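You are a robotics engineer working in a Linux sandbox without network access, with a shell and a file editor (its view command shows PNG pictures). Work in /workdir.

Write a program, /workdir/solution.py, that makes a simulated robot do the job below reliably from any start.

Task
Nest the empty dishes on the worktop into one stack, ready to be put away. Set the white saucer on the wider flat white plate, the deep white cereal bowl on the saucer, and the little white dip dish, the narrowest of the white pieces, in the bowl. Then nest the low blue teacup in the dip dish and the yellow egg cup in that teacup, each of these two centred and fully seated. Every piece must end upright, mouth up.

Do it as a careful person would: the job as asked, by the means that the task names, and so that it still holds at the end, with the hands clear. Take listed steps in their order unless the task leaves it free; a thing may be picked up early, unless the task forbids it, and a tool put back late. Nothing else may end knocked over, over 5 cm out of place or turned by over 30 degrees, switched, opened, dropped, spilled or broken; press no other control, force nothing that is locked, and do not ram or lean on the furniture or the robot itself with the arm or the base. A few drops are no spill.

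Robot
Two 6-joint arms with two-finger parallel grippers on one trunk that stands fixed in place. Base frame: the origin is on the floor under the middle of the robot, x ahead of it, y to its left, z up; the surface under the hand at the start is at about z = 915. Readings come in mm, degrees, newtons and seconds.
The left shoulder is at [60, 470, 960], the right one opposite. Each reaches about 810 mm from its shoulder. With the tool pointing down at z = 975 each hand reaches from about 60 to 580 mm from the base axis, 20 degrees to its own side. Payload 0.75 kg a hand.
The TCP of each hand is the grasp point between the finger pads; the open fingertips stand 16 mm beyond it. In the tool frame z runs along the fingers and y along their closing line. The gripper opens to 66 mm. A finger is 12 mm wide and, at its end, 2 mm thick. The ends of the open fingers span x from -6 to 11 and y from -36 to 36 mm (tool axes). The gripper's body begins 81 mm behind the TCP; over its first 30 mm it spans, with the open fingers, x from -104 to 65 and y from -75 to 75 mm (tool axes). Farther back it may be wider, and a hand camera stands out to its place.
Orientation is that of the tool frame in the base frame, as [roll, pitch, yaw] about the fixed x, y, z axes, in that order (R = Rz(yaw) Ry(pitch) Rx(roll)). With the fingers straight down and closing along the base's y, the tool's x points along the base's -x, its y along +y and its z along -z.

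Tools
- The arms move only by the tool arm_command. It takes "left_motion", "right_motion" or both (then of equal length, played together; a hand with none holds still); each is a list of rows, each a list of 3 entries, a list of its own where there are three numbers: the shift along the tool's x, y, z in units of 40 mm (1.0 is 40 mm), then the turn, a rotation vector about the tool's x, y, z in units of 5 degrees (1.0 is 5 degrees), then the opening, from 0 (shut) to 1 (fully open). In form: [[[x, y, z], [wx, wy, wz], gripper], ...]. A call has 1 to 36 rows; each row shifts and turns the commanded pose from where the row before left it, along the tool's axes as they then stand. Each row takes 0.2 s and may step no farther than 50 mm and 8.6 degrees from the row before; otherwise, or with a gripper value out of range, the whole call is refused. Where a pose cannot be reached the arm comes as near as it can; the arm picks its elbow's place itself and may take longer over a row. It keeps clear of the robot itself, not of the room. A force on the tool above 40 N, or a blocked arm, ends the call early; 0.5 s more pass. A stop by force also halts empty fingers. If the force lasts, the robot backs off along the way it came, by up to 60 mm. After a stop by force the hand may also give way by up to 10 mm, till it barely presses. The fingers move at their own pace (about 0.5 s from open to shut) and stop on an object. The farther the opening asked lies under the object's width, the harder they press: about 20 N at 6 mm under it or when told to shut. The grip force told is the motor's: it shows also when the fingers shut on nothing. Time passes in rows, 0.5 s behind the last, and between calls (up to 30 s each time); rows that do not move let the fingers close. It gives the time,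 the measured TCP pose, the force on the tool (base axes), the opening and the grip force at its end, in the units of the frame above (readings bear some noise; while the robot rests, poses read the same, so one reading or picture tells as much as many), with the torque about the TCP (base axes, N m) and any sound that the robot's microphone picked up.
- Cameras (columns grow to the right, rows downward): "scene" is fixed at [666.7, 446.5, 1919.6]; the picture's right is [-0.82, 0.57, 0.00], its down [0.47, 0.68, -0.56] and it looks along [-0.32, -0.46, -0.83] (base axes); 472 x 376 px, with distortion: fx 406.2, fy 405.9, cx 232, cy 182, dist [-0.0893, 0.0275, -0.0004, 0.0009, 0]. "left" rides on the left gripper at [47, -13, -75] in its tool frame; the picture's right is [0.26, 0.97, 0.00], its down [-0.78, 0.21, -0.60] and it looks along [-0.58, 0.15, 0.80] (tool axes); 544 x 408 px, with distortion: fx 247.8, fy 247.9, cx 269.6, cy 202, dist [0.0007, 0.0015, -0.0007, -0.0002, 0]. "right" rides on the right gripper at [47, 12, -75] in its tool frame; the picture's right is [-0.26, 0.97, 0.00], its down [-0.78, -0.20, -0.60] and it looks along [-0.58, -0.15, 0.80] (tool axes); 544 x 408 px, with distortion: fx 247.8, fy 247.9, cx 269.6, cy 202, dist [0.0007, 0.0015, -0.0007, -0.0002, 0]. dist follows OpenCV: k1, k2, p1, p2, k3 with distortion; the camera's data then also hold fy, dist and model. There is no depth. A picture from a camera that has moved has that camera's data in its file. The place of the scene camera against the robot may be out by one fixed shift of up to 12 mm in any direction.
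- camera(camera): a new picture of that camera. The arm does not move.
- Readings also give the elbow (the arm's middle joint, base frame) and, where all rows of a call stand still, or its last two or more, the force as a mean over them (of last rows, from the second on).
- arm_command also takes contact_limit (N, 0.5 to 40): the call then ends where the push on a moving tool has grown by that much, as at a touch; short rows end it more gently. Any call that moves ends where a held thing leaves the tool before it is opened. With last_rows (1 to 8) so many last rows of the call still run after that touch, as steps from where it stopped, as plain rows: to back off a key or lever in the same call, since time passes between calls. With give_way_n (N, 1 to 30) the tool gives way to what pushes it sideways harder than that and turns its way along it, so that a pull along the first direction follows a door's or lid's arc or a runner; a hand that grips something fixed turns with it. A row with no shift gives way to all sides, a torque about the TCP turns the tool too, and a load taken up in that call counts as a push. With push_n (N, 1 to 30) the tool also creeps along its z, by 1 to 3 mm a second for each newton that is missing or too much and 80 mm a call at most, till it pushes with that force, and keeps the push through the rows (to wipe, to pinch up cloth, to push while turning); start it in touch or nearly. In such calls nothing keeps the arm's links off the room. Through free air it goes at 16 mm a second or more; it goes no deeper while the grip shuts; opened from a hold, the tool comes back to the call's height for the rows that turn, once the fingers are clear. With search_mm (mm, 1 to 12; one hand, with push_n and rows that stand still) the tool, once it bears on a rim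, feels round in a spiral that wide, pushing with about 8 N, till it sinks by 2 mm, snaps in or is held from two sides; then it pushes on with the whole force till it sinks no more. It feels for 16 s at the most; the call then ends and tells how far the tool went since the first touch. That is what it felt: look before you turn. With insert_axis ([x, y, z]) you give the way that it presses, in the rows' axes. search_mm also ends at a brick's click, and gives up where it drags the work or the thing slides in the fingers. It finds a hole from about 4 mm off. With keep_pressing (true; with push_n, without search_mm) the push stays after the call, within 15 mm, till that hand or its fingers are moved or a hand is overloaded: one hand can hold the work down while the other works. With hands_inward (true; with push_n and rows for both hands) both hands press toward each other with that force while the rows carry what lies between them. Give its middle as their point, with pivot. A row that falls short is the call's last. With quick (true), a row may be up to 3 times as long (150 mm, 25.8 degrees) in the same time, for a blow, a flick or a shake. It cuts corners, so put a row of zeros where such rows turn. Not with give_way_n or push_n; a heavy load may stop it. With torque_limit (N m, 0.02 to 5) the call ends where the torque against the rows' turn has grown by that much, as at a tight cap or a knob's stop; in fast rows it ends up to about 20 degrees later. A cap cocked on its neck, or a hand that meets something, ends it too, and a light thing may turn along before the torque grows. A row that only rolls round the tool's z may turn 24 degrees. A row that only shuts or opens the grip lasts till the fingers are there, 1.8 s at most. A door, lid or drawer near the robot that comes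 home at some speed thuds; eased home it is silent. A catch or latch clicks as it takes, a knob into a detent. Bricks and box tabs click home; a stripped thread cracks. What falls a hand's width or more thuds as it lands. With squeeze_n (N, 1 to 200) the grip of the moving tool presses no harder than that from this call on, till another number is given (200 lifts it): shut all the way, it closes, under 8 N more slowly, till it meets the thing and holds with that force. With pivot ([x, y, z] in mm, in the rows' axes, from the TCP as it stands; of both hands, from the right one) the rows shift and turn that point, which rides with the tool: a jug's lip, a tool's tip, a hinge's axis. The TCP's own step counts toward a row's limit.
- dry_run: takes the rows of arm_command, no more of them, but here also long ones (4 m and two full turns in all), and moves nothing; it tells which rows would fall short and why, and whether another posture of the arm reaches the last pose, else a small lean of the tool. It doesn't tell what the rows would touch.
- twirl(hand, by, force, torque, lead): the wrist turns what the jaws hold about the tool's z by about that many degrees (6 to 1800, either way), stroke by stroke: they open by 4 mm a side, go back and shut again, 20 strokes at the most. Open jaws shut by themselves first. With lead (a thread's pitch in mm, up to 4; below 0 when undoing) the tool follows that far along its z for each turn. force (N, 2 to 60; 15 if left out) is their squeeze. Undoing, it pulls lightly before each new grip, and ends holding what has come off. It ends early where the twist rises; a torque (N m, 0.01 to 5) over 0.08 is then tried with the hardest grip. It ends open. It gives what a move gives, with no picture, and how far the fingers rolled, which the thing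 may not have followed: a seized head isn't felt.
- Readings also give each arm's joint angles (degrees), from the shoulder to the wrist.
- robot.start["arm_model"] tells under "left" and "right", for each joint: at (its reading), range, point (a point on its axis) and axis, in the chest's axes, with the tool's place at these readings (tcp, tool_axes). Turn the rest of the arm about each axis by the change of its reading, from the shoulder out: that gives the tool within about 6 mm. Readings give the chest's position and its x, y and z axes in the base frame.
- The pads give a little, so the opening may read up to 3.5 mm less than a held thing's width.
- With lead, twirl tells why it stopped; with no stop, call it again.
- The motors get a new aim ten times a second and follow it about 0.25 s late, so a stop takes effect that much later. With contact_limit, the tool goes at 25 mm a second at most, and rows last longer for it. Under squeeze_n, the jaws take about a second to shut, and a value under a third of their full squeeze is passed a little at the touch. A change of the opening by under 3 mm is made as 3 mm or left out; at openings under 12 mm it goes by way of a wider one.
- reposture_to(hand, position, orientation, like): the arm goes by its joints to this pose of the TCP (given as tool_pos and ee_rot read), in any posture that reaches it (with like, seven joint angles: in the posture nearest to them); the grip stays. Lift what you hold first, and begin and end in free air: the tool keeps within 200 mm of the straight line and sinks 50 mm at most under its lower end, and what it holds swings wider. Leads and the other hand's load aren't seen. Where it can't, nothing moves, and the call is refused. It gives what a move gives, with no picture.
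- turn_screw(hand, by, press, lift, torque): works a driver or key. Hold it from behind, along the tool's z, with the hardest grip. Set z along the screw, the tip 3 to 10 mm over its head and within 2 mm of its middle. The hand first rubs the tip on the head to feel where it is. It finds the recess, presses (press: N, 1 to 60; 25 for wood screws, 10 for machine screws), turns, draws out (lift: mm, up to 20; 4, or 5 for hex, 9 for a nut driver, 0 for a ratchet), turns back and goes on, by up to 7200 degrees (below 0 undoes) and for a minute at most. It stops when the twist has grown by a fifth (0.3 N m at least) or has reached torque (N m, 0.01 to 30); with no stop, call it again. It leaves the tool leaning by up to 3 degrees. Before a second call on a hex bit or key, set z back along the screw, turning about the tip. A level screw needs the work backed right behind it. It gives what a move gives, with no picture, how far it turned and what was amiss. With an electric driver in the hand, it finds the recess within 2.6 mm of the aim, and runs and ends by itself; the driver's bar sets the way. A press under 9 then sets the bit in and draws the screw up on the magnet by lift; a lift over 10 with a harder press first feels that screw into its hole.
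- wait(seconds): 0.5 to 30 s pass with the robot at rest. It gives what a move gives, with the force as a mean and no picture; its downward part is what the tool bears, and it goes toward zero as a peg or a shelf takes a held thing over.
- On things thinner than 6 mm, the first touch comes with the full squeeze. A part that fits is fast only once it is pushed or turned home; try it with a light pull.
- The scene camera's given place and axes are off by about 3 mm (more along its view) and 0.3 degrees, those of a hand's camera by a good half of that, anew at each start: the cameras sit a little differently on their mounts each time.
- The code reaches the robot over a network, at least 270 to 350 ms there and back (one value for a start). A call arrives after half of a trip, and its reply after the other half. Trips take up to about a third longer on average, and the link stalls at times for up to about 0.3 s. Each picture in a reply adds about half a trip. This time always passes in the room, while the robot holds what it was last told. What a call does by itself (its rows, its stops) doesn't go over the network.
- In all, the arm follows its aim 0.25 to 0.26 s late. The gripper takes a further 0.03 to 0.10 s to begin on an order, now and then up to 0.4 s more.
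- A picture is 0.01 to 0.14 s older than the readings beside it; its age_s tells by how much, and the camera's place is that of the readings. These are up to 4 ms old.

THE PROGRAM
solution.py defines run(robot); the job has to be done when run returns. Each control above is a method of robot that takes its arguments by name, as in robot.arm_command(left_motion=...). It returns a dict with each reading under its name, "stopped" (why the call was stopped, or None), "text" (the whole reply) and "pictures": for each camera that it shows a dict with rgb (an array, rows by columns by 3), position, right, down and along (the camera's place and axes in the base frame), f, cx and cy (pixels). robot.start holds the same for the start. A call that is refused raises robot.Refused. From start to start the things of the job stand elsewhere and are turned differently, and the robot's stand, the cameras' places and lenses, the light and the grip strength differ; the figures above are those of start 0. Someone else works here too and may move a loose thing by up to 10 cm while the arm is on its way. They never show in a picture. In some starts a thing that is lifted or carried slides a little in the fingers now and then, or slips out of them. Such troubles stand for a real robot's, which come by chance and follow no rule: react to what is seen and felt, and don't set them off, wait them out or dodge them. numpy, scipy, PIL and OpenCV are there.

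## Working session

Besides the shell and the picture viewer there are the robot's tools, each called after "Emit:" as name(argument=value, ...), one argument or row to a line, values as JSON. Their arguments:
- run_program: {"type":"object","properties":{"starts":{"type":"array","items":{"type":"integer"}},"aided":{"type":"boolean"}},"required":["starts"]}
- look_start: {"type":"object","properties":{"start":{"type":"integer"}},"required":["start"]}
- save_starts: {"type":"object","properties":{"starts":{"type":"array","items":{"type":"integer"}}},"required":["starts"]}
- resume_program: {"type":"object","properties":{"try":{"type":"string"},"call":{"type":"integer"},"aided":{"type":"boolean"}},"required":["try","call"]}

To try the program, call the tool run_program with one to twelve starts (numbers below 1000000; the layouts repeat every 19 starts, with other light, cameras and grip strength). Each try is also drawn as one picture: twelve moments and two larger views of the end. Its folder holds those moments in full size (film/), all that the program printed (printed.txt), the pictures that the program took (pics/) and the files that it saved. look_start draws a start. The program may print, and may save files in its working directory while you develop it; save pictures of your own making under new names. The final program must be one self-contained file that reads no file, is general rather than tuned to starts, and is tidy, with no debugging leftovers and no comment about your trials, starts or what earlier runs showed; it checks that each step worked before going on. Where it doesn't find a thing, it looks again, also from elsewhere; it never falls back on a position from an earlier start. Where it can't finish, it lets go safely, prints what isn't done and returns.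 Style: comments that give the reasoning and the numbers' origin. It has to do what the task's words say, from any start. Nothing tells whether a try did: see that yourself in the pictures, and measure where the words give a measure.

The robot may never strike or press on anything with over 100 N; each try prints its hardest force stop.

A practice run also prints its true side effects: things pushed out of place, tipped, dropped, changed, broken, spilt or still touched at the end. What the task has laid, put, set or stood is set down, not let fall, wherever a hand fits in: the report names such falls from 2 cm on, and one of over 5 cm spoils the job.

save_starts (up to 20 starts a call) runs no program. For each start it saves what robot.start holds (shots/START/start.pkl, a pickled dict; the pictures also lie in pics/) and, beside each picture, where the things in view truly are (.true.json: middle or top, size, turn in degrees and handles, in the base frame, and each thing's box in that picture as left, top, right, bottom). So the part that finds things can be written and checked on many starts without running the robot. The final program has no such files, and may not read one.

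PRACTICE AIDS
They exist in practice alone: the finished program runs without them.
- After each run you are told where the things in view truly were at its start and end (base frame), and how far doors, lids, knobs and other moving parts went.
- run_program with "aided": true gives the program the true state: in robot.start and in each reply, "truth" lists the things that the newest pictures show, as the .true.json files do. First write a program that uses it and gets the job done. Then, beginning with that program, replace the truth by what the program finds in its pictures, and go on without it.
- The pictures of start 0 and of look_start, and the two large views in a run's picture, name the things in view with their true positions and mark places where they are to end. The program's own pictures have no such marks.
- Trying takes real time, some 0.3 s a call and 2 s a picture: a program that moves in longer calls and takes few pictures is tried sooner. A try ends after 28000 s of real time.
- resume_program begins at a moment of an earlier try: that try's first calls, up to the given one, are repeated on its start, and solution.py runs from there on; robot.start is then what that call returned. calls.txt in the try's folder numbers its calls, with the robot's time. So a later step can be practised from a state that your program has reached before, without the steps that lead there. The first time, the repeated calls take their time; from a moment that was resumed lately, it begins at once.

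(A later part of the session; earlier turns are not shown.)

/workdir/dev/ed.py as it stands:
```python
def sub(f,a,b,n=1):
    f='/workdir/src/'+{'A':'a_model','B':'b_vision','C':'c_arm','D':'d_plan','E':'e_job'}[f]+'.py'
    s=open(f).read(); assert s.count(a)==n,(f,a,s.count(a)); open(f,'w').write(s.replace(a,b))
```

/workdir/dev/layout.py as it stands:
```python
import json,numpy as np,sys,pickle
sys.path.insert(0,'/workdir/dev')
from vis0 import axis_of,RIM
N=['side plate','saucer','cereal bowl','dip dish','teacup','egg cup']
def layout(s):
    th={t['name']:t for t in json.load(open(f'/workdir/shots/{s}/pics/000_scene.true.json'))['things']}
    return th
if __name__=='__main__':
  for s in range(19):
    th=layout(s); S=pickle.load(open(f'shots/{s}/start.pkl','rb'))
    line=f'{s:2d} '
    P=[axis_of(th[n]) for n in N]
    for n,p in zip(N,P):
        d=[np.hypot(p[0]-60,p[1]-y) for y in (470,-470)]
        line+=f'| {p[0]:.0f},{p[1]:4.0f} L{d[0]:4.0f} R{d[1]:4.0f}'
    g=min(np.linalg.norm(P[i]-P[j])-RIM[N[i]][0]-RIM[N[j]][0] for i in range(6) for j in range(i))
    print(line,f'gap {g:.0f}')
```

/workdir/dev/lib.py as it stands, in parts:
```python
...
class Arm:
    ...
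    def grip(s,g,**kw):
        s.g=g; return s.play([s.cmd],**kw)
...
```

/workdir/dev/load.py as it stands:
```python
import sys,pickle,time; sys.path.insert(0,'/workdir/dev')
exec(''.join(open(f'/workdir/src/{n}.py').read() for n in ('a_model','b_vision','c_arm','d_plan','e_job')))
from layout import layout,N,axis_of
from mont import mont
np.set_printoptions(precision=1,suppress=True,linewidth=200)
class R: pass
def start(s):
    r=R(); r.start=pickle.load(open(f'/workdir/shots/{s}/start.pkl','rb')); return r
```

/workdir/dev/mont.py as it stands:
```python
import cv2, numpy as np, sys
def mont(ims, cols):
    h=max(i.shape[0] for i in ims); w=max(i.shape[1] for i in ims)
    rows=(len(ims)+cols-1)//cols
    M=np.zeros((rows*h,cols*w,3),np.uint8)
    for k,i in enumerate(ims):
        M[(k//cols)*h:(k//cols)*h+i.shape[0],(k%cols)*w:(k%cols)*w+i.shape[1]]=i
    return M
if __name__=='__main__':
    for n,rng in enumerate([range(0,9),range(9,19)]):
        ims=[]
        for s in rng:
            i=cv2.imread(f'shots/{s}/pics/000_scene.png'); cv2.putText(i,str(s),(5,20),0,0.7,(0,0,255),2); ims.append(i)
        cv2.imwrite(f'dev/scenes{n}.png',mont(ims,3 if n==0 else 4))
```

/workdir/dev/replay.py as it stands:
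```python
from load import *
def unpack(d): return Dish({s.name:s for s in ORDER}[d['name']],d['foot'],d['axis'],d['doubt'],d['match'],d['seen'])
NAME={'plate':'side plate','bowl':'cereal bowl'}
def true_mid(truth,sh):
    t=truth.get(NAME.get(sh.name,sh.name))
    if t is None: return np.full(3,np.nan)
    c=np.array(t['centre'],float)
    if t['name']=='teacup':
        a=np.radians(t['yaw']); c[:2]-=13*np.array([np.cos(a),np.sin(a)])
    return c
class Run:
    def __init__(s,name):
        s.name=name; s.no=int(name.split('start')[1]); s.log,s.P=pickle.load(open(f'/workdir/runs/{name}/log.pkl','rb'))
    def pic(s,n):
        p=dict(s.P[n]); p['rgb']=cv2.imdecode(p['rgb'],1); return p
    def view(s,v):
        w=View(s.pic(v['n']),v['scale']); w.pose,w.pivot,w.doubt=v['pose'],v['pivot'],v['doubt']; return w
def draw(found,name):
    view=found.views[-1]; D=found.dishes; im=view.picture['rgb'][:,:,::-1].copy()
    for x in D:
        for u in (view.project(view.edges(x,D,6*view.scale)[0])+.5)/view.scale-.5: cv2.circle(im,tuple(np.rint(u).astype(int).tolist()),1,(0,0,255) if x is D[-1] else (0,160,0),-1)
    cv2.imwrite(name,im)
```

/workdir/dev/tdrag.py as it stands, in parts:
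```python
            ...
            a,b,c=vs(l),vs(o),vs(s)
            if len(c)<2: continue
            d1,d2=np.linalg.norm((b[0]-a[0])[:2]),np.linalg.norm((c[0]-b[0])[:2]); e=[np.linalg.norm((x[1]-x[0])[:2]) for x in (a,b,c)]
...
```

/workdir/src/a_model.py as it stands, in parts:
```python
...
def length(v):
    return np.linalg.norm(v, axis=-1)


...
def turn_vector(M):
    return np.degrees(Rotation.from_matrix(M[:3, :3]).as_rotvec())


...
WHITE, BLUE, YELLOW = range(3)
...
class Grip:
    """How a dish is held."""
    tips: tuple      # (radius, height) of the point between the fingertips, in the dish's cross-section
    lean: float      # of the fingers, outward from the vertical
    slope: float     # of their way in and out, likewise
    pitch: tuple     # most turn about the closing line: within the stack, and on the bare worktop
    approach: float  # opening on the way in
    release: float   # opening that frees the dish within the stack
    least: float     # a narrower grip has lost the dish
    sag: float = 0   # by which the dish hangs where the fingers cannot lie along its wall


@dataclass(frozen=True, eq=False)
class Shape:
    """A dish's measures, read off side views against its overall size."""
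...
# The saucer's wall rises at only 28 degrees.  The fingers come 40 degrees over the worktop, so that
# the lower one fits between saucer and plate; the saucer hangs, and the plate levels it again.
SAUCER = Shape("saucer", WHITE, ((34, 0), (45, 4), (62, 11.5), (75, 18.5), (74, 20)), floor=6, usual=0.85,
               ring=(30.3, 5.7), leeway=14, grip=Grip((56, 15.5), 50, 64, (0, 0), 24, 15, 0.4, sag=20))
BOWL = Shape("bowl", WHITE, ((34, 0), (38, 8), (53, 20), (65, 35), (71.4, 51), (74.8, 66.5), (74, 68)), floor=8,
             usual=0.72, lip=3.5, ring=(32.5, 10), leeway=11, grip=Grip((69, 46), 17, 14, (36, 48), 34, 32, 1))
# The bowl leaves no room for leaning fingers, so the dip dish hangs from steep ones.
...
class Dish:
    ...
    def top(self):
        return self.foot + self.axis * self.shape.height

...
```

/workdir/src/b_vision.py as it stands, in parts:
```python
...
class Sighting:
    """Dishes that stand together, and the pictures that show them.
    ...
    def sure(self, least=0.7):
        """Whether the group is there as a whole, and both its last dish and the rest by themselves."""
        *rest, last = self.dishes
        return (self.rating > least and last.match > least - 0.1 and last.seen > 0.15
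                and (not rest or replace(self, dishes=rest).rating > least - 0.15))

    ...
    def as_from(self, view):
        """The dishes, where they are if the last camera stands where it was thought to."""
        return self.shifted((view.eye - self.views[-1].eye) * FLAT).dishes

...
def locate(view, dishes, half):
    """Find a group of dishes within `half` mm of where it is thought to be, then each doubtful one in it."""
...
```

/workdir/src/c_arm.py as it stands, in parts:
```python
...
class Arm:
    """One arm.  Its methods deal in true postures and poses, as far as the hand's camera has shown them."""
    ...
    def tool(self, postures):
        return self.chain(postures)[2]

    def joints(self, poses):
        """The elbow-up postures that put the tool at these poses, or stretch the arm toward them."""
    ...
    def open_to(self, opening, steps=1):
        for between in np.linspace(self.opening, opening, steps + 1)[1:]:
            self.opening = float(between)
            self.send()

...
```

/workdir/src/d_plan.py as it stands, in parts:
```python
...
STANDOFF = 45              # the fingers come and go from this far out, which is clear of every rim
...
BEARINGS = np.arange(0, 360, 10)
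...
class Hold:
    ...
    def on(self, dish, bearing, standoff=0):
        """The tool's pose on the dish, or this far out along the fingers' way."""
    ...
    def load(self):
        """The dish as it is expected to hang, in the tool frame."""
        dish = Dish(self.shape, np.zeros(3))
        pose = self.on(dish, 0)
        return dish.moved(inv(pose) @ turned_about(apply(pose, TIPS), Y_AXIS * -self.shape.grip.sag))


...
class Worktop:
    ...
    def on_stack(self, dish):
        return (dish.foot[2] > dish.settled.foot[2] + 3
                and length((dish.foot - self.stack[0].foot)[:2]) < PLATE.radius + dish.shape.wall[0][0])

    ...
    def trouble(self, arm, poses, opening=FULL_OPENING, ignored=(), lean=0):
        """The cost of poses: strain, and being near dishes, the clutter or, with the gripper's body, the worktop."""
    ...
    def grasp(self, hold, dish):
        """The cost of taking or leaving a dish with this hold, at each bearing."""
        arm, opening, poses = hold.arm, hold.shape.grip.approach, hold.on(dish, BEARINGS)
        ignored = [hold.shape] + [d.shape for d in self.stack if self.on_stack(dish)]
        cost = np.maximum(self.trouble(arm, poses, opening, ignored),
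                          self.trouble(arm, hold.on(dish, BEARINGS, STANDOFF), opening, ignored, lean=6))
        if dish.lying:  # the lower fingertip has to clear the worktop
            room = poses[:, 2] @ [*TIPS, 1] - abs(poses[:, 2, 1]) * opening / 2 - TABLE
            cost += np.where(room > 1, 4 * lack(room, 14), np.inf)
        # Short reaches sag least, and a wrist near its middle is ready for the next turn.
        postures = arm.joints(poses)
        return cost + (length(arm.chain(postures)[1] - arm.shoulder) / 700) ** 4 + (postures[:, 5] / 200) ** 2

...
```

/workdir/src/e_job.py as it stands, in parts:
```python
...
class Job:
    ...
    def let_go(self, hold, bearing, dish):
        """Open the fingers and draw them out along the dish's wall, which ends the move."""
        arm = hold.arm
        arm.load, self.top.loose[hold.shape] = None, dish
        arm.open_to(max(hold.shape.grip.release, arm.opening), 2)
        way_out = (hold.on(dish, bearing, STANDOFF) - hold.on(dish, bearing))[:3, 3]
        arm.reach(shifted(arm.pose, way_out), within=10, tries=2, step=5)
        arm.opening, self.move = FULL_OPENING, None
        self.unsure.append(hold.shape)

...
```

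```bash
cd /workdir/dev; sed -i 's/if len(c)<2: continue/if len(c)<2 or len(b)<2 or len(a)<2: continue/' tdrag.py; python3 tdrag.py | awk '$3+$5>=4' ; python3 tdrag.py | wc -l; cat > treg3.py <<'E'
from replay import *
import glob
k,of=int(sys.argv[1]),int(sys.argv[2]); C=Counter()
runs=[r.split('/')[-2] for r in sorted(glob.glob('/workdir/runs/*/log.pkl'))]
for name in [n for n in runs if int(n[:3])>=22][::-1][k::of]:
    R=Run(name)
    for e in R.log:
        if not e['given'] or not(len(e['found'])==1 or e['tag'] in('glance','watch')): continue
        if e['tag']=='glance' and e['half']<100 and len(e['found'])==1 and e['n']%3: continue
        view=R.view(e['given'][0]); g=[unpack(d) for d in e['given'][1]]
        f=locate(view,g,e['half']); a=Sighting([R.view(e['views'][-1])],[unpack(d) for d in e['found']])
        d=length(f.as_from(view)[-1].top-a.as_from(view)[-1].top); l=.65
        sa=a.rating>l and a.dishes[-1].match>l-.1 and a.dishes[-1].seen>.15
        C[e['tag'],sa,f.sure(l)]+=1
        if sa!=f.sure(l) or (sa and d>6): print(name,e['n'],e['tag'],e['half'],g[-1].shape.name,sa,' '.join('%.2f/%.1f'%(x.match,x.seen) for x in a.dishes),'=>',f.sure(l),' '.join('%.2f/%.1f'%(x.match,x.seen) for x in f.dishes),'%.0f'%d)
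print(C)
E
export OMP_NUM_THREADS=1 OPENBLAS_NUM_THREADS=1; (timeout 540 python3 treg3.py 0 2 > /tmp/a0 & timeout 540 python3 treg3.py 1 2 > /tmp/a1; wait); cat /tmp/a0 /tmp/a1 | grep -v "028_start127" | sed 's/np\.//g' | cut -c1-260
```

```text
016_start43 drag 5 later 0 saucer off [2. 2. 2.] toward fingers at seat 1 w 3.8 tilt at open ['4', '4'] left
016_start44 drag 4 later 0 saucer off [0. 1. 1.] toward fingers at seat 0 w 4.1 tilt at open ['3', '3'] left
016_start45 drag 9 later 5 saucer off [ 1.  2. 11.] toward fingers at seat 1 w 3.8 tilt at open ['3', '3'] left
016_start45 drag 5 later 0 saucer off [0. 1. 1.] toward fingers at seat 0 w 3.4 tilt at open ['3', '3'] left
016_start47 drag 4 later 0 saucer off [13. 13. 13.] toward fingers at seat 3 w 5.1 tilt at open ['0', '0'] right
017_start65 drag 21 later 0 saucer off [1. 1. 1.] toward fingers at seat 0 w 6.5 tilt at open ['0', '0'] left
017_start66 drag 7 later 0 saucer off [3. 4. 4.] toward fingers at seat -2 w 5.0 tilt at open ['0', '0'] right
017_start68 drag 4 later 0 saucer off [4. 6. 6.] toward fingers at seat -1 w 4.1 tilt at open ['3', '3'] right
020_start80 drag 11 later 0 saucer off [1. 3. 5.] toward fingers at seat 1 w 4.7 tilt at open ['4', '4'] left
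020_start82 drag 17 later 8 saucer off [0. 2. 3.] toward fingers at seat 0 w 4.5 tilt at open ['3', '3'] left
020_start93 drag 23 later 4 saucer off [6. 4. 6.] toward fingers at seat -6 w 5.6 tilt at open ['2', '2'] left
022_start107 drag 4 later 0 saucer off [4. 4. 4.] toward fingers at seat -2 w 3.6 tilt at open ['3', '3'] left
022_start112 drag 4 later 0 saucer off [2. 2. 2.] toward fingers at seat -1 w 4.2 tilt at open ['2', '2'] left
028_start121 drag 10 later 15 saucer off [4. 4. 6.] toward fingers at seat 2 w 4.0 tilt at open ['2', '2'] left
028_start123 drag 10 later 0 saucer off [2. 2. 3.] toward fingers at seat -0 w 4.3 tilt at open ['2', '2'] right
028_start124 drag 4 later 0 saucer off [2. 1. 1.] toward fingers at seat -1 w 3.7 tilt at open ['2', '2'] left
028_start126 drag 11 later 0 saucer off [1. 1. 1.] toward fingers at seat 1 w 4.6 tilt at open ['2', '2'] left
028_start127 drag 12 later 13 saucer off [ 5.  4. 13.] toward fingers at seat -5 w 4.9 tilt at open ['2', '2'] left
57
028_start125 120 glance 30 bowl True 0.36/0.2 0.11/0.1 0.90/0.5 => False 0.36/0.2 0.11/0.1 0.90/0.5 0
028_start119 39 glance 30 dip dish True 0.80/1.0 => True 0.80/1.0 13
028_start119 202 glance 30 bowl True 0.70/0.1 0.21/0.0 0.73/0.5 => False 0.67/0.1 0.10/0.1 0.76/0.6 13
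028_start119 316 watch 0 egg cup True 0.92/0.5 1.11/0.2 1.17/0.5 0.92/0.1 0.91/0.2 0.61/0.2 => False 0.93/0.5 1.12/0.2 1.17/0.5 0.93/0.1 0.98/0.2 0.50/0.3 3
022_start118 24 glance 30 egg cup True 0.84/0.7 => True 0.83/0.8 12
022_start112 238 watch 0 egg cup True 0.85/0.6 0.76/0.2 1.06/0.5 0.79/0.1 0.60/0.2 0.68/0.3 => True 0.85/0.6 0.77/0.2 1.05/0.5 0.79/0.1 0.60/0.2 0.68/0.4 8
022_start108 107 glance 30 bowl True 0.62/0.2 0.09/0.1 0.94/0.9 => False 0.62/0.2 0.09/0.1 0.94/0.9 0
Counter({('glance', True_, True): 277, ('watch', True_, True_): 173, ('pick', True_, True): 158, ('exam', True_, True): 111, ('glance', False_, False_): 52, ('exam', False_, False_): 35, ('watch', False_, False_): 25, ('pick', False_, False_): 15, ('glance', T
028_start124 144 pick 25 teacup True 0.81/1.0 => True 0.80/1.0 8
022_start115 36 exam 40 dip dish True 0.85/1.0 => False 0.32/1.0 0
022_start115 36 exam 140 dip dish True 0.80/1.0 => True 0.69/1.0 144
022_start115 40 exam 40 dip dish True 0.78/1.0 => False 0.33/1.0 38
022_start115 42 glance 30 dip dish True 0.89/0.9 => False 0.11/0.6 60
022_start115 93 glance 30 dip dish True 0.91/0.9 => False 0.12/0.4 70
022_start113 95 watch 0 bowl True 0.45/0.5 0.51/0.4 0.86/0.8 => False 0.45/0.5 0.51/0.4 0.86/0.8 0
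022_start113 159 glance 30 bowl True 0.54/0.6 0.40/0.3 1.05/1.0 => False 0.54/0.6 0.40/0.3 1.05/1.0 0
022_start109 210 glance 30 egg cup True 0.75/0.7 => True 0.73/0.7 7
022_start107 33 glance 30 plate True 1.02/0.9 => True 1.01/0.9 16
022_start107 172 glance 30 dip dish True 0.95/0.4 0.81/0.3 0.86/0.4 0.78/0.4 => True 0.98/0.4 0.81/0.3 0.89/0.4 0.72/0.4 18
Counter({('glance', True_, True): 226, ('watch', True_, True_): 152, ('pick', True_, True): 131, ('exam', True_, True): 98, ('exam', False_, False_): 32, ('glance', False_, False_): 27, ('watch', False_, False_): 15, ('pick', False_, False_): 3, ('glance', Tru
```

```bash
cd /workdir/dev; cat > e8.py <<'E'
from ed import *
sub('A','''    sag: float = 0   # by which the dish hangs where the fingers cannot lie along its wall
''','''    sag: float = 0   # by which the dish hangs where the fingers cannot lie along its wall
    drag: float = 0  # how far the stack may follow the fingers as they are drawn out
''')
sub('A','''# the lower one fits between saucer and plate; the saucer hangs, and the plate levels it again.
SAUCER = Shape("saucer", WHITE, ((34, 0), (45, 4), (62, 11.5), (75, 18.5), (74, 20)), floor=6, usual=0.85,
               ring=(30.3, 5.7), leeway=14, grip=Grip((56, 15.5), 50, 64, (0, 0), 24, 15, 0.4, sag=20))
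''','''# the lower one fits between saucer and plate; the saucer hangs, and the plate levels it again.
# If that finger lies 1 cm low, it rubs on the plate until its way out has risen by as much.
SAUCER = Shape("saucer", WHITE, ((34, 0), (45, 4), (62, 11.5), (75, 18.5), (74, 20)), floor=6, usual=0.85,
               ring=(30.3, 5.7), leeway=14, grip=Grip((56, 15.5), 50, 64, (0, 0), 24, 15, 0.4, sag=20, drag=25))
''')
sub('D','''        cost = np.maximum(self.trouble(arm, poses, opening, ignored),
                          self.trouble(arm, hold.on(dish, BEARINGS, STANDOFF), opening, ignored, lean=6))
''','''        outside = hold.on(dish, BEARINGS, STANDOFF + hold.shape.grip.drag * self.on_stack(dish))
        cost = np.maximum(self.trouble(arm, poses, opening, ignored), self.trouble(arm, outside, opening, ignored, lean=6))
''')
sub('D','''        cost = np.maximum(self.trouble(arm, poses, opening, ignored), self.trouble(arm, outside, opening, ignored, lean=6))
''','''        cost = np.maximum(self.trouble(arm, poses, opening, ignored),
                          self.trouble(arm, outside, opening, ignored, lean=6))
''')
sub('E','''        arm = hold.arm
        arm.load, self.top.loose[hold.shape] = None, dish
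        arm.open_to(max(hold.shape.grip.release, arm.opening), 2)
        way_out = (hold.on(dish, bearing, STANDOFF) - hold.on(dish, bearing))[:3, 3]
''','''        arm, grip = hold.arm, hold.shape.grip
        arm.load, self.top.loose[hold.shape] = None, dish
        arm.open_to(max(grip.release, arm.opening), 2)
        distance = STANDOFF + grip.drag * self.top.on_stack(dish)
        way_out = (hold.on(dish, bearing, distance) - hold.on(dish, bearing))[:3, 3]
''')
E
python3 e8.py; cat tplan.py; python3 - <<'E'
import pickle,numpy as np
np.set_printoptions(precision=1,suppress=True,linewidth=200)
J=pickle.load(open('/workdir/runs/028_start122/joints.pkl','rb'))
for j in J:
    if 148<=j['n']<=166: print(j['n'],j['side'],'q',j['q'],'miss',j['goal']-j['q'],'lead',j['cmd']-j['q'],'dp',j['dp'],'F',j['F'])
E
```

```text
from load import *
for s in map(int,sys.argv[1:]) if len(sys.argv)>1 else range(19):
    r=start(s); job=Job(r); top=job.top; th=layout(s); t0=time.time()
    for sh,n in zip(ORDER,N):
        top.places.append(Dish(sh,np.r_[axis_of(th[n])[:2],TABLE])); top.record(top.places[-1:])
    top.handle=th['teacup']['yaw']; view=View(r.start['pictures']['scene']); line=f'{s:2d}'
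    for sh in ORDER[1:]:
        d=top.plan(top.loose[sh]); m=top.best_move(top.loose[sh],view)
        if not m: line+=' NONE'; break
        if m.goal:
            line+=f' ({m.hold.arm.side[0]}{m.hold.pitch} {m.cost:.1f} d{d and round(d.cost)} {m.goal.foot[0]:.0f},{m.goal.foot[1]:.0f} r{min(length(top.loose[sh].foot-a.shoulder) for a in top.arms):.0f})'; top.record([m.goal]); m=top.plan(top.loose[sh])
        line+=f' |{m.hold.arm.side[0]}{m.hold.pitch} {m.cost:.1f}'
        top.loose.pop(sh); top.stack.append(top.seat)
    print(line,f'{time.time()-t0:.0f}s',flush=True)
148 left q [-45.7  15.8  80.7  35.2  57.6 -73.1] miss [ 1.3  1.2 -5.3 -4.5  4.   7. ] lead [ 0.2  3.2 -8.3 -2.4  5.7  4.9] dp [ 5.2  0.1 12.3] F [-11.5, 12.4, -4.6]
150 left q [-42.6  22.7  80.1  33.9  49.5 -72.1] miss [ 0.  -0.1 -2.7 -0.7  2.9  2.7] lead [ 0.4  1.9 -5.7 -2.8  4.7  4.8] dp [ 1.8  0.4 14.7] F [-12.8, 10.5, -1.9]
151 left q [-42.5  22.9  80.   33.7  49.  -72.1] miss [-0.1 -0.3 -2.6 -0.4  3.5  2.8] lead [ 0.3  1.1 -5.6 -2.5  5.7  4.9] dp [ 0.4  1.6 15.5] F [6.6, -5.9, 1.6]
153 left q [-39.4  26.8  73.   31.5  50.1 -66.7] miss [ 0.1  0.7 -3.8 -0.3  3.6  2.7] lead [ 0.3  2.5 -6.8 -2.4  5.8  4.8] dp [ 4.4  0.9 13.3] F [-14.5, 12.1, -4.4]
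154 left q [-39.2  27.   72.9  31.   50.  -66.2] miss [-0.1  0.4 -3.8  0.2  3.7  2.3] lead [ 0.2  2.5 -6.8 -1.9  5.9  4.4] dp [ 3.6  0.2 16.5] F [-16.0, 12.6, -4.2]
155 left q [-39.3  27.2  72.8  31.3  50.1 -66.2] miss [-0.1  0.3 -3.7 -0.2  3.5  2.2] lead [-0.1  2.4 -6.7 -1.9  5.8  4.3] dp [ 3.1 -0.1 16.9] F [-14.5, 12.1, -4.7]
156 left q [-39.5  27.2  72.9  31.2  50.  -66.2] miss [ 0.1  0.3 -3.7 -0.   3.7  2.2] lead [ 0.   2.3 -6.7 -2.1  5.9  4.3] dp [ 4.3  2.2 17.7] F [-13.3, 13.0, -4.8]
157 left q [-39.3  27.2  73.2  31.1  49.8 -66.2] miss [-0.   0.2 -4.1  0.   3.9  2.3] lead [ 0.2  2.3 -7.1 -2.1  6.1  4.4] dp [ 4.5  1.1 20.2] F [-14.9, 10.3, -6.0]
158 left q [-39.4  28.4  73.9  33.   47.4 -68.8] miss [-0.1  0.4 -1.9 -0.3  2.7  2.2] lead [-0.1  2.5 -4.9 -2.2  4.9  4.1] dp [-0.1  1.1  4.5] F [2.8, -2.6, 11.4]
159 left q [-39.6  28.3  74.4  34.2  46.5 -70.1] miss [ 0.   0.9 -1.6 -1.1  2.5  2.7] lead [-0.1  3.  -4.6 -3.   4.7  4.8] dp [-0.9  1.3 -3.3] F [3.6, -0.4, 15.2]
160 left q [-39.6  28.4  74.4  34.5  46.5 -70.3] miss [ 0.1  0.9 -1.6 -1.3  2.5  3. ] lead [ 0.   3.  -4.6 -3.4  4.7  5.1] dp [-1.   1.3 -3.2] F [-2.3, 2.0, 13.9]
161 left q [-39.6  28.3  74.5  34.4  46.4 -70.3] miss [ 0.   0.9 -1.6 -1.3  2.6  2.9] lead [ 0.2  3.  -4.6 -3.4  4.9  5. ] dp [-1.1  1.4 -3.2] F [-4.4, 2.3, 13.2]
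162 left q [-39.6  28.3  74.5  34.4  46.2 -70.2] miss [-0.   0.9 -1.7 -1.2  2.7  2.9] lead [ 0.2  3.  -4.7 -3.3  5.   5. ] dp [-1.3  1.4 -3.2] F [-3.9, 1.7, 12.4]
163 left q [-39.6  28.3  74.5  34.4  46.2 -70.2] miss [ 0.   0.9 -1.6 -1.2  2.7  2.9] lead [ 0.2  3.  -4.6 -3.3  5.   5. ] dp [-1.3  1.5 -3.2] F [-3.2, 2.1, 12.3]
164 left q [-39.5  29.5  74.6  33.8  46.2 -69.9] miss [-0.  -0.3 -1.7 -0.7  2.8  2.6] lead [ 0.2  1.8 -4.7 -2.8  5.1  4.7] dp [-0.6  2.2  9.9] F [2.2, -1.7, 5.0]
165 left q [-39.6  29.5  75.1  34.   45.5 -70.5] miss [ 0.  -0.3 -2.3 -0.8  3.5  3.1] lead [ 0.1 -0.  -5.3 -2.9  5.7  5.2] dp [ 0.2  3.1 12.8] F [15.6, -12.4, -0.5]
```

```bash
cd /workdir/dev; python3 - <<'E'
import pickle,numpy as np,glob
np.set_printoptions(precision=1,suppress=True,linewidth=200)
J=pickle.load(open('/workdir/runs/028_start122/joints.pkl','rb'))
for j in J:
    if 40<=j['n']<=200 and j['side']=='left' and not 152<j['n']<165: print(j['n'],j['fn'],j['rows'],'q',j['q'],'miss',j['goal']-j['q'],'lead',j['cmd']-j['q'])
E
grep -n '!!' ../runs/028_start122/trace.txt; grep -v arm_command ../runs/028_start122/calls.txt | grep -v camera
```

```text
40 travel 52 q [-50.   27.3  73.7 -12.6  31.1 -71.7] miss [-0.2 -0.9  0.2  0.6 -0.7 -0.2] lead [-0.2 -0.8 -0.6  0.5 -0.4 -0.7]
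45 reach 4 q [-49.8  25.8  80.9 -18.2  24.9 -67.5] miss [ 0.3 -0.1 -0.5 -1.   0.7  1.4] lead [ 0.3 -3.  -0.1 -0.8 -0.2  0.8]
46 reach 1 q [-49.5  25.7  80.4 -19.5  25.6 -66. ] miss [ 0.   0.1 -0.   0.3 -0.1 -0.2] lead [ 0.3 -2.9 -1.1 -0.5  0.3  0.6]
48 reach 3 q [-49.4  26.6  81.7 -21.2  23.5 -63.9] miss [-0.   0.5  0.1 -0.6 -0.3  0.4] lead [ 0.3 -0.4 -0.1 -1.2 -0.5  1. ]
49 reach 1 q [-49.3  27.1  81.9 -23.1  23.1 -62.2] miss [-0.1 -0.1 -0.   1.3  0.1 -1.3] lead [ 0.  -0.5 -0.1  0.1 -0.5 -0.3]
51 reach 12 q [-49.3  29.2  83.9 -28.   18.2 -57.3] miss [ 0.1  0.6  0.6 -1.   0.4  1.3] lead [ 0.3  0.1  0.5 -0.9 -0.1  1. ]
52 reach 4 q [-48.9  29.4  84.4 -30.4  18.4 -54.3] miss [-0.3  0.4  0.1  1.3  0.2 -1.7] lead [ 0.   0.5  0.7  0.4  0.6 -0.7]
55 reach 10 q [-48.2  21.3  98.1 -48.8  12.9 -34.9] miss [  0.3  -0.4  -3.8  13.9   4.8 -14.2] lead [  0.3  -1.9  -3.1  14.7   5.  -15.3]
56 reach 4 q [-47.7  20.5  95.9 -45.2  15.  -37.9] miss [ -0.1   0.4  -1.6  10.3   2.8 -11.2] lead [  0.2  -1.4  -4.6  12.4   5.  -13.3]
57 park 30 q [  6.6 -32.2 100.2   1.  107.9   2. ] miss [-6.5  5.6 -6.8  1.3  4.8 -2.6] lead [-6.3  4.6 -9.8  3.4  7.1 -4.5]
61 travel 19 q [-40.7  27.2  74.9 -50.1  53.4 -25.6] miss [ 0.8 -0.2 -3.2  1.6  2.  -4.3] lead [-0.3  1.9 -6.2  3.5  3.8 -6.4]
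63 park 20 q [  5.4 -31.1 101.1   2.1 108.6   1.1] miss [-5.6  3.7 -7.4  1.2  4.9 -2.5] lead [-5.7  4.2 -9.4  3.3  7.2 -4.4]
77 travel 15 q [-39.4  10.6  77.  -42.5  64.  -38.3] miss [ 1.   2.  -5.6  0.1  3.2 -3.1] lead [-0.1  3.9 -8.6  2.   5.  -5.2]
79 travel 27 q [ -30.9   19.9   66.   -51.7   57.  -118.3] miss [-0.1  2.5 -7.2  2.1  3.  -5.4] lead [ -0.1   4.6 -10.2   4.    4.8  -7.5]
93 park 36 q [  5.1 -31.5 101.3   2.2 108.7   0.2] miss [-5.2  4.1 -7.7  0.9  5.  -2. ] lead [-5.5  4.6 -9.7  3.   7.3 -3.9]
97 travel 19 q [-41.7  26.6  68.8 -44.9  57.4 -34. ] miss [ 1.3  0.9 -4.5  0.2  2.8 -2.9] lead [ 0.2  3.  -7.5  2.1  4.5 -5. ]
99 park 19 q [  6.1 -31.6 101.3   2.  108.9   0.7] miss [-6.3  4.  -7.7  0.9  5.  -2.6] lead [-5.9  4.5 -9.7  3.   7.2 -4.5]
117 travel 20 q [-30.8  14.6  70.9 -58.5  72.2 -47.9] miss [ 0.6  2.7 -7.5  0.2  2.  -4.9] lead [ -0.5   4.7 -10.5   2.1   3.8  -7. ]
119 travel 19 q [ -62.     5.5   76.3    3.3   43.8 -103.5] miss [ 1.9  2.9 -7.1 -4.8  5.6  4.1] lead [  1.4   3.  -10.1  -2.7   7.3   2. ]
140 park 32 q [  6.6 -31.7 101.3  -2.2 108.8   5.3] miss [-7.   4.  -7.6  5.   4.5 -6.9] lead [-5.9  4.6 -9.6  2.9  6.8 -4.8]
144 travel 19 q [-42.   25.2  68.8 -45.   57.8 -34.5] miss [ 1.2  1.4 -5.4  0.7  3.4 -3.6] lead [ 0.1  3.5 -8.4  2.6  5.1 -5.7]
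146 park 18 q [  5.3 -31.2 100.9   1.8 108.6   0.1] miss [-5.7  3.5 -7.1  1.3  4.9 -2. ] lead [-5.5  4.1 -9.1  3.4  7.2 -3.9]
148 travel 21 q [-45.7  15.8  80.7  35.2  57.6 -73.1] miss [ 1.3  1.2 -5.3 -4.5  4.   7. ] lead [ 0.2  3.2 -8.3 -2.4  5.7  4.9]
150 reach 7 q [-42.6  22.7  80.1  33.9  49.5 -72.1] miss [ 0.  -0.1 -2.7 -0.7  2.9  2.7] lead [ 0.4  1.9 -5.7 -2.8  4.7  4.8]
151 reach 2 q [-42.5  22.9  80.   33.7  49.  -72.1] miss [-0.1 -0.3 -2.6 -0.4  3.5  2.8] lead [ 0.3  1.1 -5.6 -2.5  5.7  4.9]
165 reach 2 q [-39.6  29.5  75.1  34.   45.5 -70.5] miss [ 0.  -0.3 -2.3 -0.8  3.5  3.1] lead [ 0.1 -0.  -5.3 -2.9  5.7  5.2]
170 reach 10 q [-39.4  28.5  71.1  31.3  51.7 -66.2] miss [ 0.1 -1.1 -0.3 -0.6  0.   0.6] lead [ 0.1 -2.6 -1.1 -0.3  0.3  0.5]
171 reach 3 q [-39.4  27.5  70.5  30.8  52.3 -65.7] miss [ 0.1 -0.   0.3 -0.1 -0.6  0.1] lead [ 0.2 -2.6 -0.7 -0.4 -0.3  0.5]
172 travel 14 q [-34.9  14.4  63.8  -6.4  79.8 -26.9] miss [ 0.  -0.1  0.3  0.   0.4 -0.1] lead [ 0.2 -2.6 -0.4 -0.3  0.1  0.5]
174 park 14 q [ -1.2 -28.8  94.1   3.7 111.6  -2.7] miss [ 0.4  0.9 -0.5  0.2  0.1  0.5] lead [ 0.6 -1.  -0.1  0.2  0.2  0.9]
176 travel 21 q [-32.8  11.   84.7  -9.   47.3  33.9] miss [-0.8 -0.4 -0.4  0.1  0.5 -1. ] lead [-0.1  0.  -1.5  0.1  0.2 -0.1]
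178 reach 9 q [-34.1  20.1  81.3 -10.9  41.1  33.9] miss [ 0.3 -0.6  1.  -0.5 -0.8  0.3] lead [-0.2 -0.4 -0.6 -0.4 -0.5  0.2]
180 reach 5 q [-35.7  26.6  70.7  -8.6  44.5  30.4] miss [ 0.  -0.3  0.4 -0.2 -0.4  0.1] lead [-0.1 -0.6 -0.5 -0.3 -0.3 -0.1]
181 reach 4 q [-35.4  27.3  74.5 -10.2  39.7  32. ] miss [-0.   0.1 -0.2  0.4  0.2 -0. ] lead [ 0.1 -0.5  0.3 -0.1 -0.6  0.1]
182 reach 2 q [-35.3  27.9  75.1 -10.1  38.7  32.2] miss [ 0.  -0.   0.  -0.1  0.   0.3] lead [ 0.1 -0.5  0.4 -0.2 -0.5  0.4]
184 reach 7 q [-35.1  27.1  71.7  -9.1  43.3  31.4] miss [-0.2 -0.3 -0.5  0.2  0.3 -0.6] lead [-0.1 -3.  -1.2  0.1  0.3 -0.5]
185 reach 2 q [-35.5  26.8  70.8  -8.9  44.   30.6] miss [ 0.2 -0.1  0.3  0.1 -0.3  0.2] lead [-0.1 -3.1 -0.9  0.1 -0.1 -0.3]
187 travel 26 q [-57.    1.5 106.8  10.3  32.4  -1.3] miss [ 0.1  0.4 -0.   0.1 -0.   0.5] lead [-0.1 -2.4  0.1  0.2 -0.6  0.2]
188 reach 3 q [-56.9   3.  109.2  11.6  28.7  -1.7] miss [-0.   0.2  0.1 -0.4 -0.  -0. ] lead [ 0.1 -0.5  0.2 -0.2 -0.6  0.1]
189 reach 1 q [-56.9   3.3 109.4  11.3  28.3  -2.3] miss [-0.   0.  -0.2 -0.2  0.3  0.6] lead [ 0.1 -0.5 -0.  -0.6 -0.3  0.7]
190 reach 4 q [-56.9   3.8 110.6  12.   26.2  -2.4] miss [ 0.   0.3  0.  -0.2  0.2 -0. ] lead [-0.  -0.2 -0.  -0.6 -0.1  0.7]
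193 reach 9 q [-57.8   1.3 104.7  10.7  35.   -1.1] miss [ 0.1 -0.3  0.3 -0.3 -0.1 -0.1] lead [ 0.1 -2.2 -0.6 -0.7  0.   0.6]
194 travel 20 q [-41.7  -0.7  78.4 -13.7  94.2  -6.5] miss [ 0.3  0.6 -0.6 -0.   0.8 -0.2] lead [ 0.6 -1.5 -1.2 -0.7  0.8  0.2]
196 park 14 q [ -0.3 -27.5  93.3   2.2 111.6  -2. ] miss [-0.2  0.1  0.5  0.3 -0.6  0.1] lead [ 0.3 -1.   0.1 -0.   0.1  0.5]
19:   !! 53 left hand out of reach, approached as far as the arm can: row 1 (row 1: the arm can't take that pose from this posture; short by 0.0 mm and 3.0 degrees) 6.7 65.9
1 1.0 s reposture_to
4 9.1 s reposture_to
166 391.3 s wait
167 392.4 s reposture_to
198 465.7 s reposture_to
```

```bash
cd /workdir/dev; grep -H "out of reach" ../runs/0{16,17,18,19,2}*/trace.txt | sed 's/.*runs.//; s/trace.txt//; s/approached as far as the arm can//' | cut -c1-190; python3 - <<'E'
import pickle,numpy as np,glob
np.set_printoptions(precision=1,suppress=True,linewidth=200)
A=[]
for r in sorted(glob.glob('/workdir/runs/*/joints.pkl')):
    name=r.split('/')[-2]
    if int(name[:3])<20: continue
    J=pickle.load(open(r,'rb'))
    ex=[(j['n'],abs(j['goal']-j['q']).max()) for j in J if j['fn'] in('park','travel','whole_scene')]
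    bad=[(n,round(float(m),1)) for n,m in ex if m>2.5]
    if bad: print(name,bad)
    if name in('028_start127',):
        for j in J:
            if 262<=j['n']<=300 and j['side']=='left': print(j['n'],j['fn'],j['rows'],'q',j['q'],'miss',j['goal']-j['q'],'lead',j['cmd']-j['q'])
E
```

```text
017_start65/:   !! 54 left hand out of reach, : row 1 (row 1: the arm can't take that pose from this posture; short by 0.0 mm and 3.0 degrees) 6.5 66.0
017_start65/:## 54 Setback: left hand out of reach, 
020_start84/:   !! 48 left hand out of reach, : row 1 (row 1: the arm can't take that pose from this posture; short by 0.0 mm and 3.0 degrees) 7.6 66.0
020_start91/:   !! 53 left hand out of reach, : row 1 (row 1: the arm can't take that pose from this posture; short by 0.0 mm and 3.0 degrees) 7.0 66.0
028_start122/:   !! 53 left hand out of reach, : row 1 (row 1: the arm can't take that pose from this posture; short by 0.0 mm and 3.0 degrees) 6.7 65.9
028_start127/:   !! 267 left hand out of reach, : row 1 (row 1: the arm can't take that pose from this posture; short by 0.0 mm and 4.0 degrees) 12.2 65.9
020_start79 [(176, 2.6)]
020_start84 [(52, 7.6), (56, 4.7), (58, 7.7), (71, 6.8), (73, 8.3), (88, 8.1), (92, 5.4), (94, 8.2), (96, 8.0), (111, 9.0), (113, 7.4), (130, 8.0), (134, 5.5), (136, 7.8), (138, 5.0)]
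020_start91 [(58, 2.6), (60, 3.8), (80, 3.5), (96, 3.0), (98, 3.6)]
028_start113 [(178, 2.5)]
028_start122 [(57, 6.8), (61, 4.3), (63, 7.4), (77, 5.6), (79, 7.2), (93, 7.7), (97, 4.5), (99, 7.7), (117, 7.5), (119, 7.1), (140, 7.6), (144, 5.4), (146, 7.1), (148, 7.0)]
028_start127 [(272, 4.5), (274, 6.1), (279, 3.9)]
262 reach 4 q [-54.   18.   77.2  -4.7  66.4  49.1] miss [-0.   0.3  0.7  0.1 -0.5  0. ] lead [ 0.1 -0.3  0.7 -0.2 -0.7  0.1]
263 reach 2 q [-54.2  17.9  78.1  -4.7  65.1  49.2] miss [ 0.2  0.4 -0.2  0.1  0.8 -0. ] lead [0.2 0.1 0.6 0.1 0.  0.1]
264 reach 1 q [-54.1  17.9  78.1  -4.7  65.7  49.2] miss [ 0.1  0.4 -0.1  0.1  0.2 -0.1] lead [ 0.5  0.4 -0.5  0.1  0.7 -0.2]
266 reach 3 q [-53.9  17.7  78.9  -5.2  64.6  49.7] miss [-0.   0.7  0.   0.5  0.1 -0.5] lead [ 0.4  1.2  0.5  0.7  0.3 -0.7]
269 reach 9 q [-53.7  15.1  77.4  -5.3  67.9  50. ] miss [-0.6  1.7 -5.9  0.4  4.7 -1.3] lead [-0.4  0.9 -6.3  1.1  5.6 -2.2]
270 reach 4 q [-54.   15.3  75.2  -5.1  68.8  49.1] miss [-0.3  1.5 -3.8  0.2  3.8 -0.5] lead [-0.7  3.5 -6.8  1.4  6.  -2.6]
272 travel 23 q [-38.4   3.9  77.8 -30.7  84.6 -21.1] miss [-0.9  1.8 -4.5  0.6  2.3 -3.2] lead [-1.4  2.  -7.5  1.8  4.5 -5.3]
274 park 14 q [  6.7 -29.2 100.1  -2.3 105.6   7. ] miss [-6.1  1.2 -5.3  2.1  4.3 -4.5] lead [-7.   1.7 -7.3  4.1  6.5 -6.4]
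279 travel 18 q [-48.4  21.1  70.7  13.9  49.2 -22.1] miss [ 0.8  1.1 -3.5 -1.5  3.9  2.7] lead [-0.3  3.1 -6.5  0.4  5.7  0.8]
281 reach 8 q [-45.6  26.9  72.2  11.9  42.9 -18.3] miss [-0.  -0.2 -1.6  0.4  3.3 -0.7] lead [-0.2  1.8 -4.6  1.   5.1 -0. ]
282 reach 2 q [-45.6  26.9  72.2  12.2  43.1 -18.4] miss [-0.1 -0.3 -1.6  0.1  3.1 -0.6] lead [-0.5  0.1 -4.6  1.3  5.4 -0.8]
284 reach 5 q [-44.7  34.6  57.6  10.6  49.6 -16.5] miss [ 0.3  0.8 -2.8 -0.4  3.6  0.7] lead [-0.1  2.5 -5.8  1.   5.8 -0. ]
285 reach 1 q [-44.4  35.2  57.4   9.9  49.7 -15.7] miss [-0.1  0.3 -2.5  0.4  3.5 -0.2] lead [-0.2  2.4 -5.5  1.3  5.7 -0.3]
286 reach 2 q [-44.5  35.4  57.1  10.4  49.5 -16.2] miss [-0.   0.1 -2.2 -0.2  3.7  0.3] lead [-0.4  2.2 -5.2  1.3  5.9 -0.2]
287 reach 2 q [-44.5  35.4  57.1  10.   49.8 -15.6] miss [ 0.   0.  -2.3  0.2  3.4 -0.3] lead [-0.4  2.2 -5.3  1.4  5.7 -0.3]
288 reach 2 q [-44.5  35.6  57.1  10.3  49.6 -15.6] miss [ 0.  -0.1 -2.2 -0.   3.6 -0.2] lead [-0.3  2.  -5.2  1.5  5.9 -0.7]
289 reach 2 q [-44.4  36.   60.7  11.1  45.4 -16.8] miss [-0.  -0.4 -1.2 -0.1  3.1 -0.2] lead [-0.3  1.6 -3.2  1.4  4.8 -0.9]
290 reach 1 q [-44.4  36.1  61.9  11.4  44.5 -17.7] miss [-0.1 -0.2 -1.1 -0.2  2.6  0.3] lead [-0.5  0.2 -3.1  1.2  4.8 -0.6]
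291 reach 1 q [-44.6  36.   61.5  11.   44.8 -17.6] miss [ 0.1 -0.2 -0.7  0.2  2.3  0.2] lead [-0.4 -1.1 -3.7  1.1  4.5 -0.2]
292 reach 1 q [-44.4  35.7  61.3  10.6  44.6 -16.8] miss [-0.1  0.1 -0.6  0.5  2.5 -0.6] lead [-0.3 -1.  -3.6  1.8  4.7 -0.9]
293 reach 1 q [-44.6  35.7  61.3  11.6  44.6 -17.8] miss [ 0.1  0.1 -0.5 -0.5  2.5  0.4] lead [-0.5 -0.3 -3.5  1.4  4.7 -0.7]
294 reach 1 q [-44.6  35.7  61.2  11.4  44.6 -17.9] miss [ 0.1  0.1 -0.4 -0.3  2.5  0.5] lead [-0.2  0.4 -3.4  0.9  4.7  0. ]
295 reach 1 q [-44.4  35.7  61.3  10.4  44.6 -16.7] miss [-0.1  0.1 -0.5  0.8  2.5 -0.7] lead [-0.2  1.2 -3.5  1.7  4.8 -0.7]
296 reach 1 q [-44.5  36.1  61.3  11.7  44.7 -17.7] miss [ 0.  -0.3 -0.5 -0.6  2.4  0.3] lead [-0.4  1.4 -3.5  1.3  4.7 -0.6]
```

```bash
cd /workdir/dev; cat > tshort.py <<'E'
from load import *
r=start(0); A={s:Arm(r,s) for s in('left','right')}
for name,n in(('020_start84',48),('020_start91',53),('028_start122',53),('028_start127',267)):
    J=[j for j in pickle.load(open(f'/workdir/runs/{name}/joints.pkl','rb')) if j['side']=='left']
    i=max(i for i,j in enumerate(J) if j['n']<n); print(name)
    for j in J[i-1:i+4]:
        a=A['left']; M=inv(a.tool(j['cmd']))@a.tool(j['q'])
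        print(' ',j['n'],j['fn'],'q',j['q'],'tool-frame shift',M[:3,3],'turn',turn_vector(M),'dp',j['dp'],'F',j['F'])
E
python3 tshort.py; sed -n 50,56p ../runs/028_start122/calls.txt;  sed -n 265,270p ../runs/028_start127/calls.txt
```

```text
020_start84
  46 reach q [-50.3  28.   84.1 -23.8  18.8 -60.2] tool-frame shift [-0.7 -4.8 -2.4] turn [ 0.7 -0.1  0. ] dp [ -1.8   1.  -13.7] F [0.9, -0.1, 7.9]
  47 reach q [-50.3  28.6  84.4 -23.2  19.2 -61.4] tool-frame shift [-3.7 -8.2 -5.2] turn [ 1.5 -0.6 -0.4] dp [ 0.  -0.6 -3.2] F [4.3, -2.7, 10.4]
  50 reach q [-49.8  20.3  98.  -36.4  13.3 -47.5] tool-frame shift [ 2.6 22.2 14.8] turn [ 0.8 -0.3 -0.5] dp [ 3.7 -2.4 14.4] F [11.9, -12.9, -2.9]
  51 reach q [-49.4  19.8  96.3 -33.2  14.6 -50.9] tool-frame shift [ 2.3 29.2 15.1] turn [ 0.3 -0.4 -0.6] dp [-1.9 -1.2  0.7] F [-2.2, -0.7, -8.7]
  52 park q [  6.6 -32.4 100.6   1.4 109.7   1.2] tool-frame shift [11.7  6.5 35.7] turn [ 2.8 -0.5 -1. ] dp [ 17.6 -15.   18.6] F [5.2, -1.8, -1.7]
020_start91
  51 reach q [-35.9   6.4 119.  -70.8  34.6   8.5] tool-frame shift [-0.8 -4.7 -2.7] turn [ 0.5 -0.1 -0.2] dp [-2.6  0.8 -8.9] F [2.3, 0.9, 9.5]
  52 reach q [-35.9   7.  119.1 -71.3  34.3   9. ] tool-frame shift [-4.6 -7.6 -4.3] turn [ 1.3 -0.7 -1.1] dp [-2.4  1.  -3.1] F [3.8, 1.0, 12.8]
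  55 reach q [-30.7   1.  126.2 -73.8  38.1  14.4] tool-frame shift [ 0.6 10.6  9.9] turn [ 1.7 -0.5 -2. ] dp [ 6.  -0.5 12.8] F [12.7, -9.5, -3.0]
  56 reach q [-29.9   0.4 123.9 -72.9  39.6  11.7] tool-frame shift [ 2.1 21.5  9.4] turn [ 0.8 -0.1 -2.9] dp [-3.   1.3 -5. ] F [-0.8, -0.3, -10.0]
  58 travel q [-36.4   6.2  80.9 -32.6  91.3  -4.8] tool-frame shift [5.1 8.5 3.1] turn [ 2.  -1.7 -0.8] dp [ 0.1 -6.1 -4.8] F [-14.1, 10.3, -9.3]
028_start122
  51 reach q [-49.3  29.2  83.9 -28.   18.2 -57.3] tool-frame shift [ 2.2 -5.  -1.2] turn [ 0.4 -0.   0.1] dp [ -2.7   2.1 -11.4] F [1.5, -1.9, 10.0]
  52 reach q [-48.9  29.4  84.4 -30.4  18.4 -54.3] tool-frame shift [ -0.9 -11.8  -4.4] turn [ 1.7 -0.4  0.6] dp [-2.5 -0.1 -6.2] F [4.3, -3.4, 9.1]
  55 reach q [-48.2  21.3  98.1 -48.8  12.9 -34.9] tool-frame shift [ 2.2 19.3 15.6] turn [ 1.3 -0.1  0.4] dp [ 3.9 -1.2 14.7] F [12.4, -13.2, -4.1]
  56 reach q [-47.7  20.5  95.9 -45.2  15.  -37.9] tool-frame shift [ 2.9 28.5 15.3] turn [0.3 0.  0.5] dp [-0.6  1.8 -4.1] F [-2.0, -0.4, -8.5]
  57 park q [  6.6 -32.2 100.2   1.  107.9   2. ] tool-frame shift [ 7.5  7.8 33. ] turn [ 2.7 -1.6 -0.3] dp [ 13.8 -15.9  15.2] F [8.2, -1.0, 6.1]
028_start127
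  264 reach q [-54.1  17.9  78.1  -4.7  65.7  49.2] tool-frame shift [-3.8 -2.7 -1.4] turn [-0.3 -0.6  0.6] dp [ 1.1  0.5 -2.8] F [-10.3, 9.3, 0.7]
  266 reach q [-53.9  17.7  78.9  -5.2  64.6  49.7] tool-frame shift [ -9.1   0.  -12.5] turn [-1.  -1.9  0.9] dp [ 0.9  0.9 -7. ] F [3.0, -11.2, 23.8]
  269 reach q [-53.7  15.1  77.4  -5.3  67.9  50. ] tool-frame shift [ 9.1 -6.9 22.6] turn [ 0.2 -0.8  1. ] dp [-0.4 -7.5 17.1] F [0.8, 0.4, -9.3]
  270 reach q [-54.   15.3  75.2  -5.1  68.8  49.1] tool-frame shift [ 7.1 -4.2  2.6] turn [-1.4 -2.6  1.3] dp [-0.6 -2.4  6.8] F [-10.6, 15.2, -7.2]
  272 travel q [-38.4   3.9  77.8 -30.7  84.6 -21.1] tool-frame shift [ 1.7 17.4 15.9] turn [1.4 0.1 1.3] dp [ 1.3 -7.2  9.6] F [4.8, -5.7, -2.7]
50 124.7 s camera
51 128.2 s arm_command
52 129.8 s arm_command
53 132.3 s arm_command
54 133.3 s arm_command
55 136.2 s arm_command
56 138.2 s arm_command
265 604.4 s camera
266 606.3 s arm_command
267 608.9 s arm_command
268 610.3 s arm_command
269 612.9 s arm_command
270 614.6 s arm_command
```

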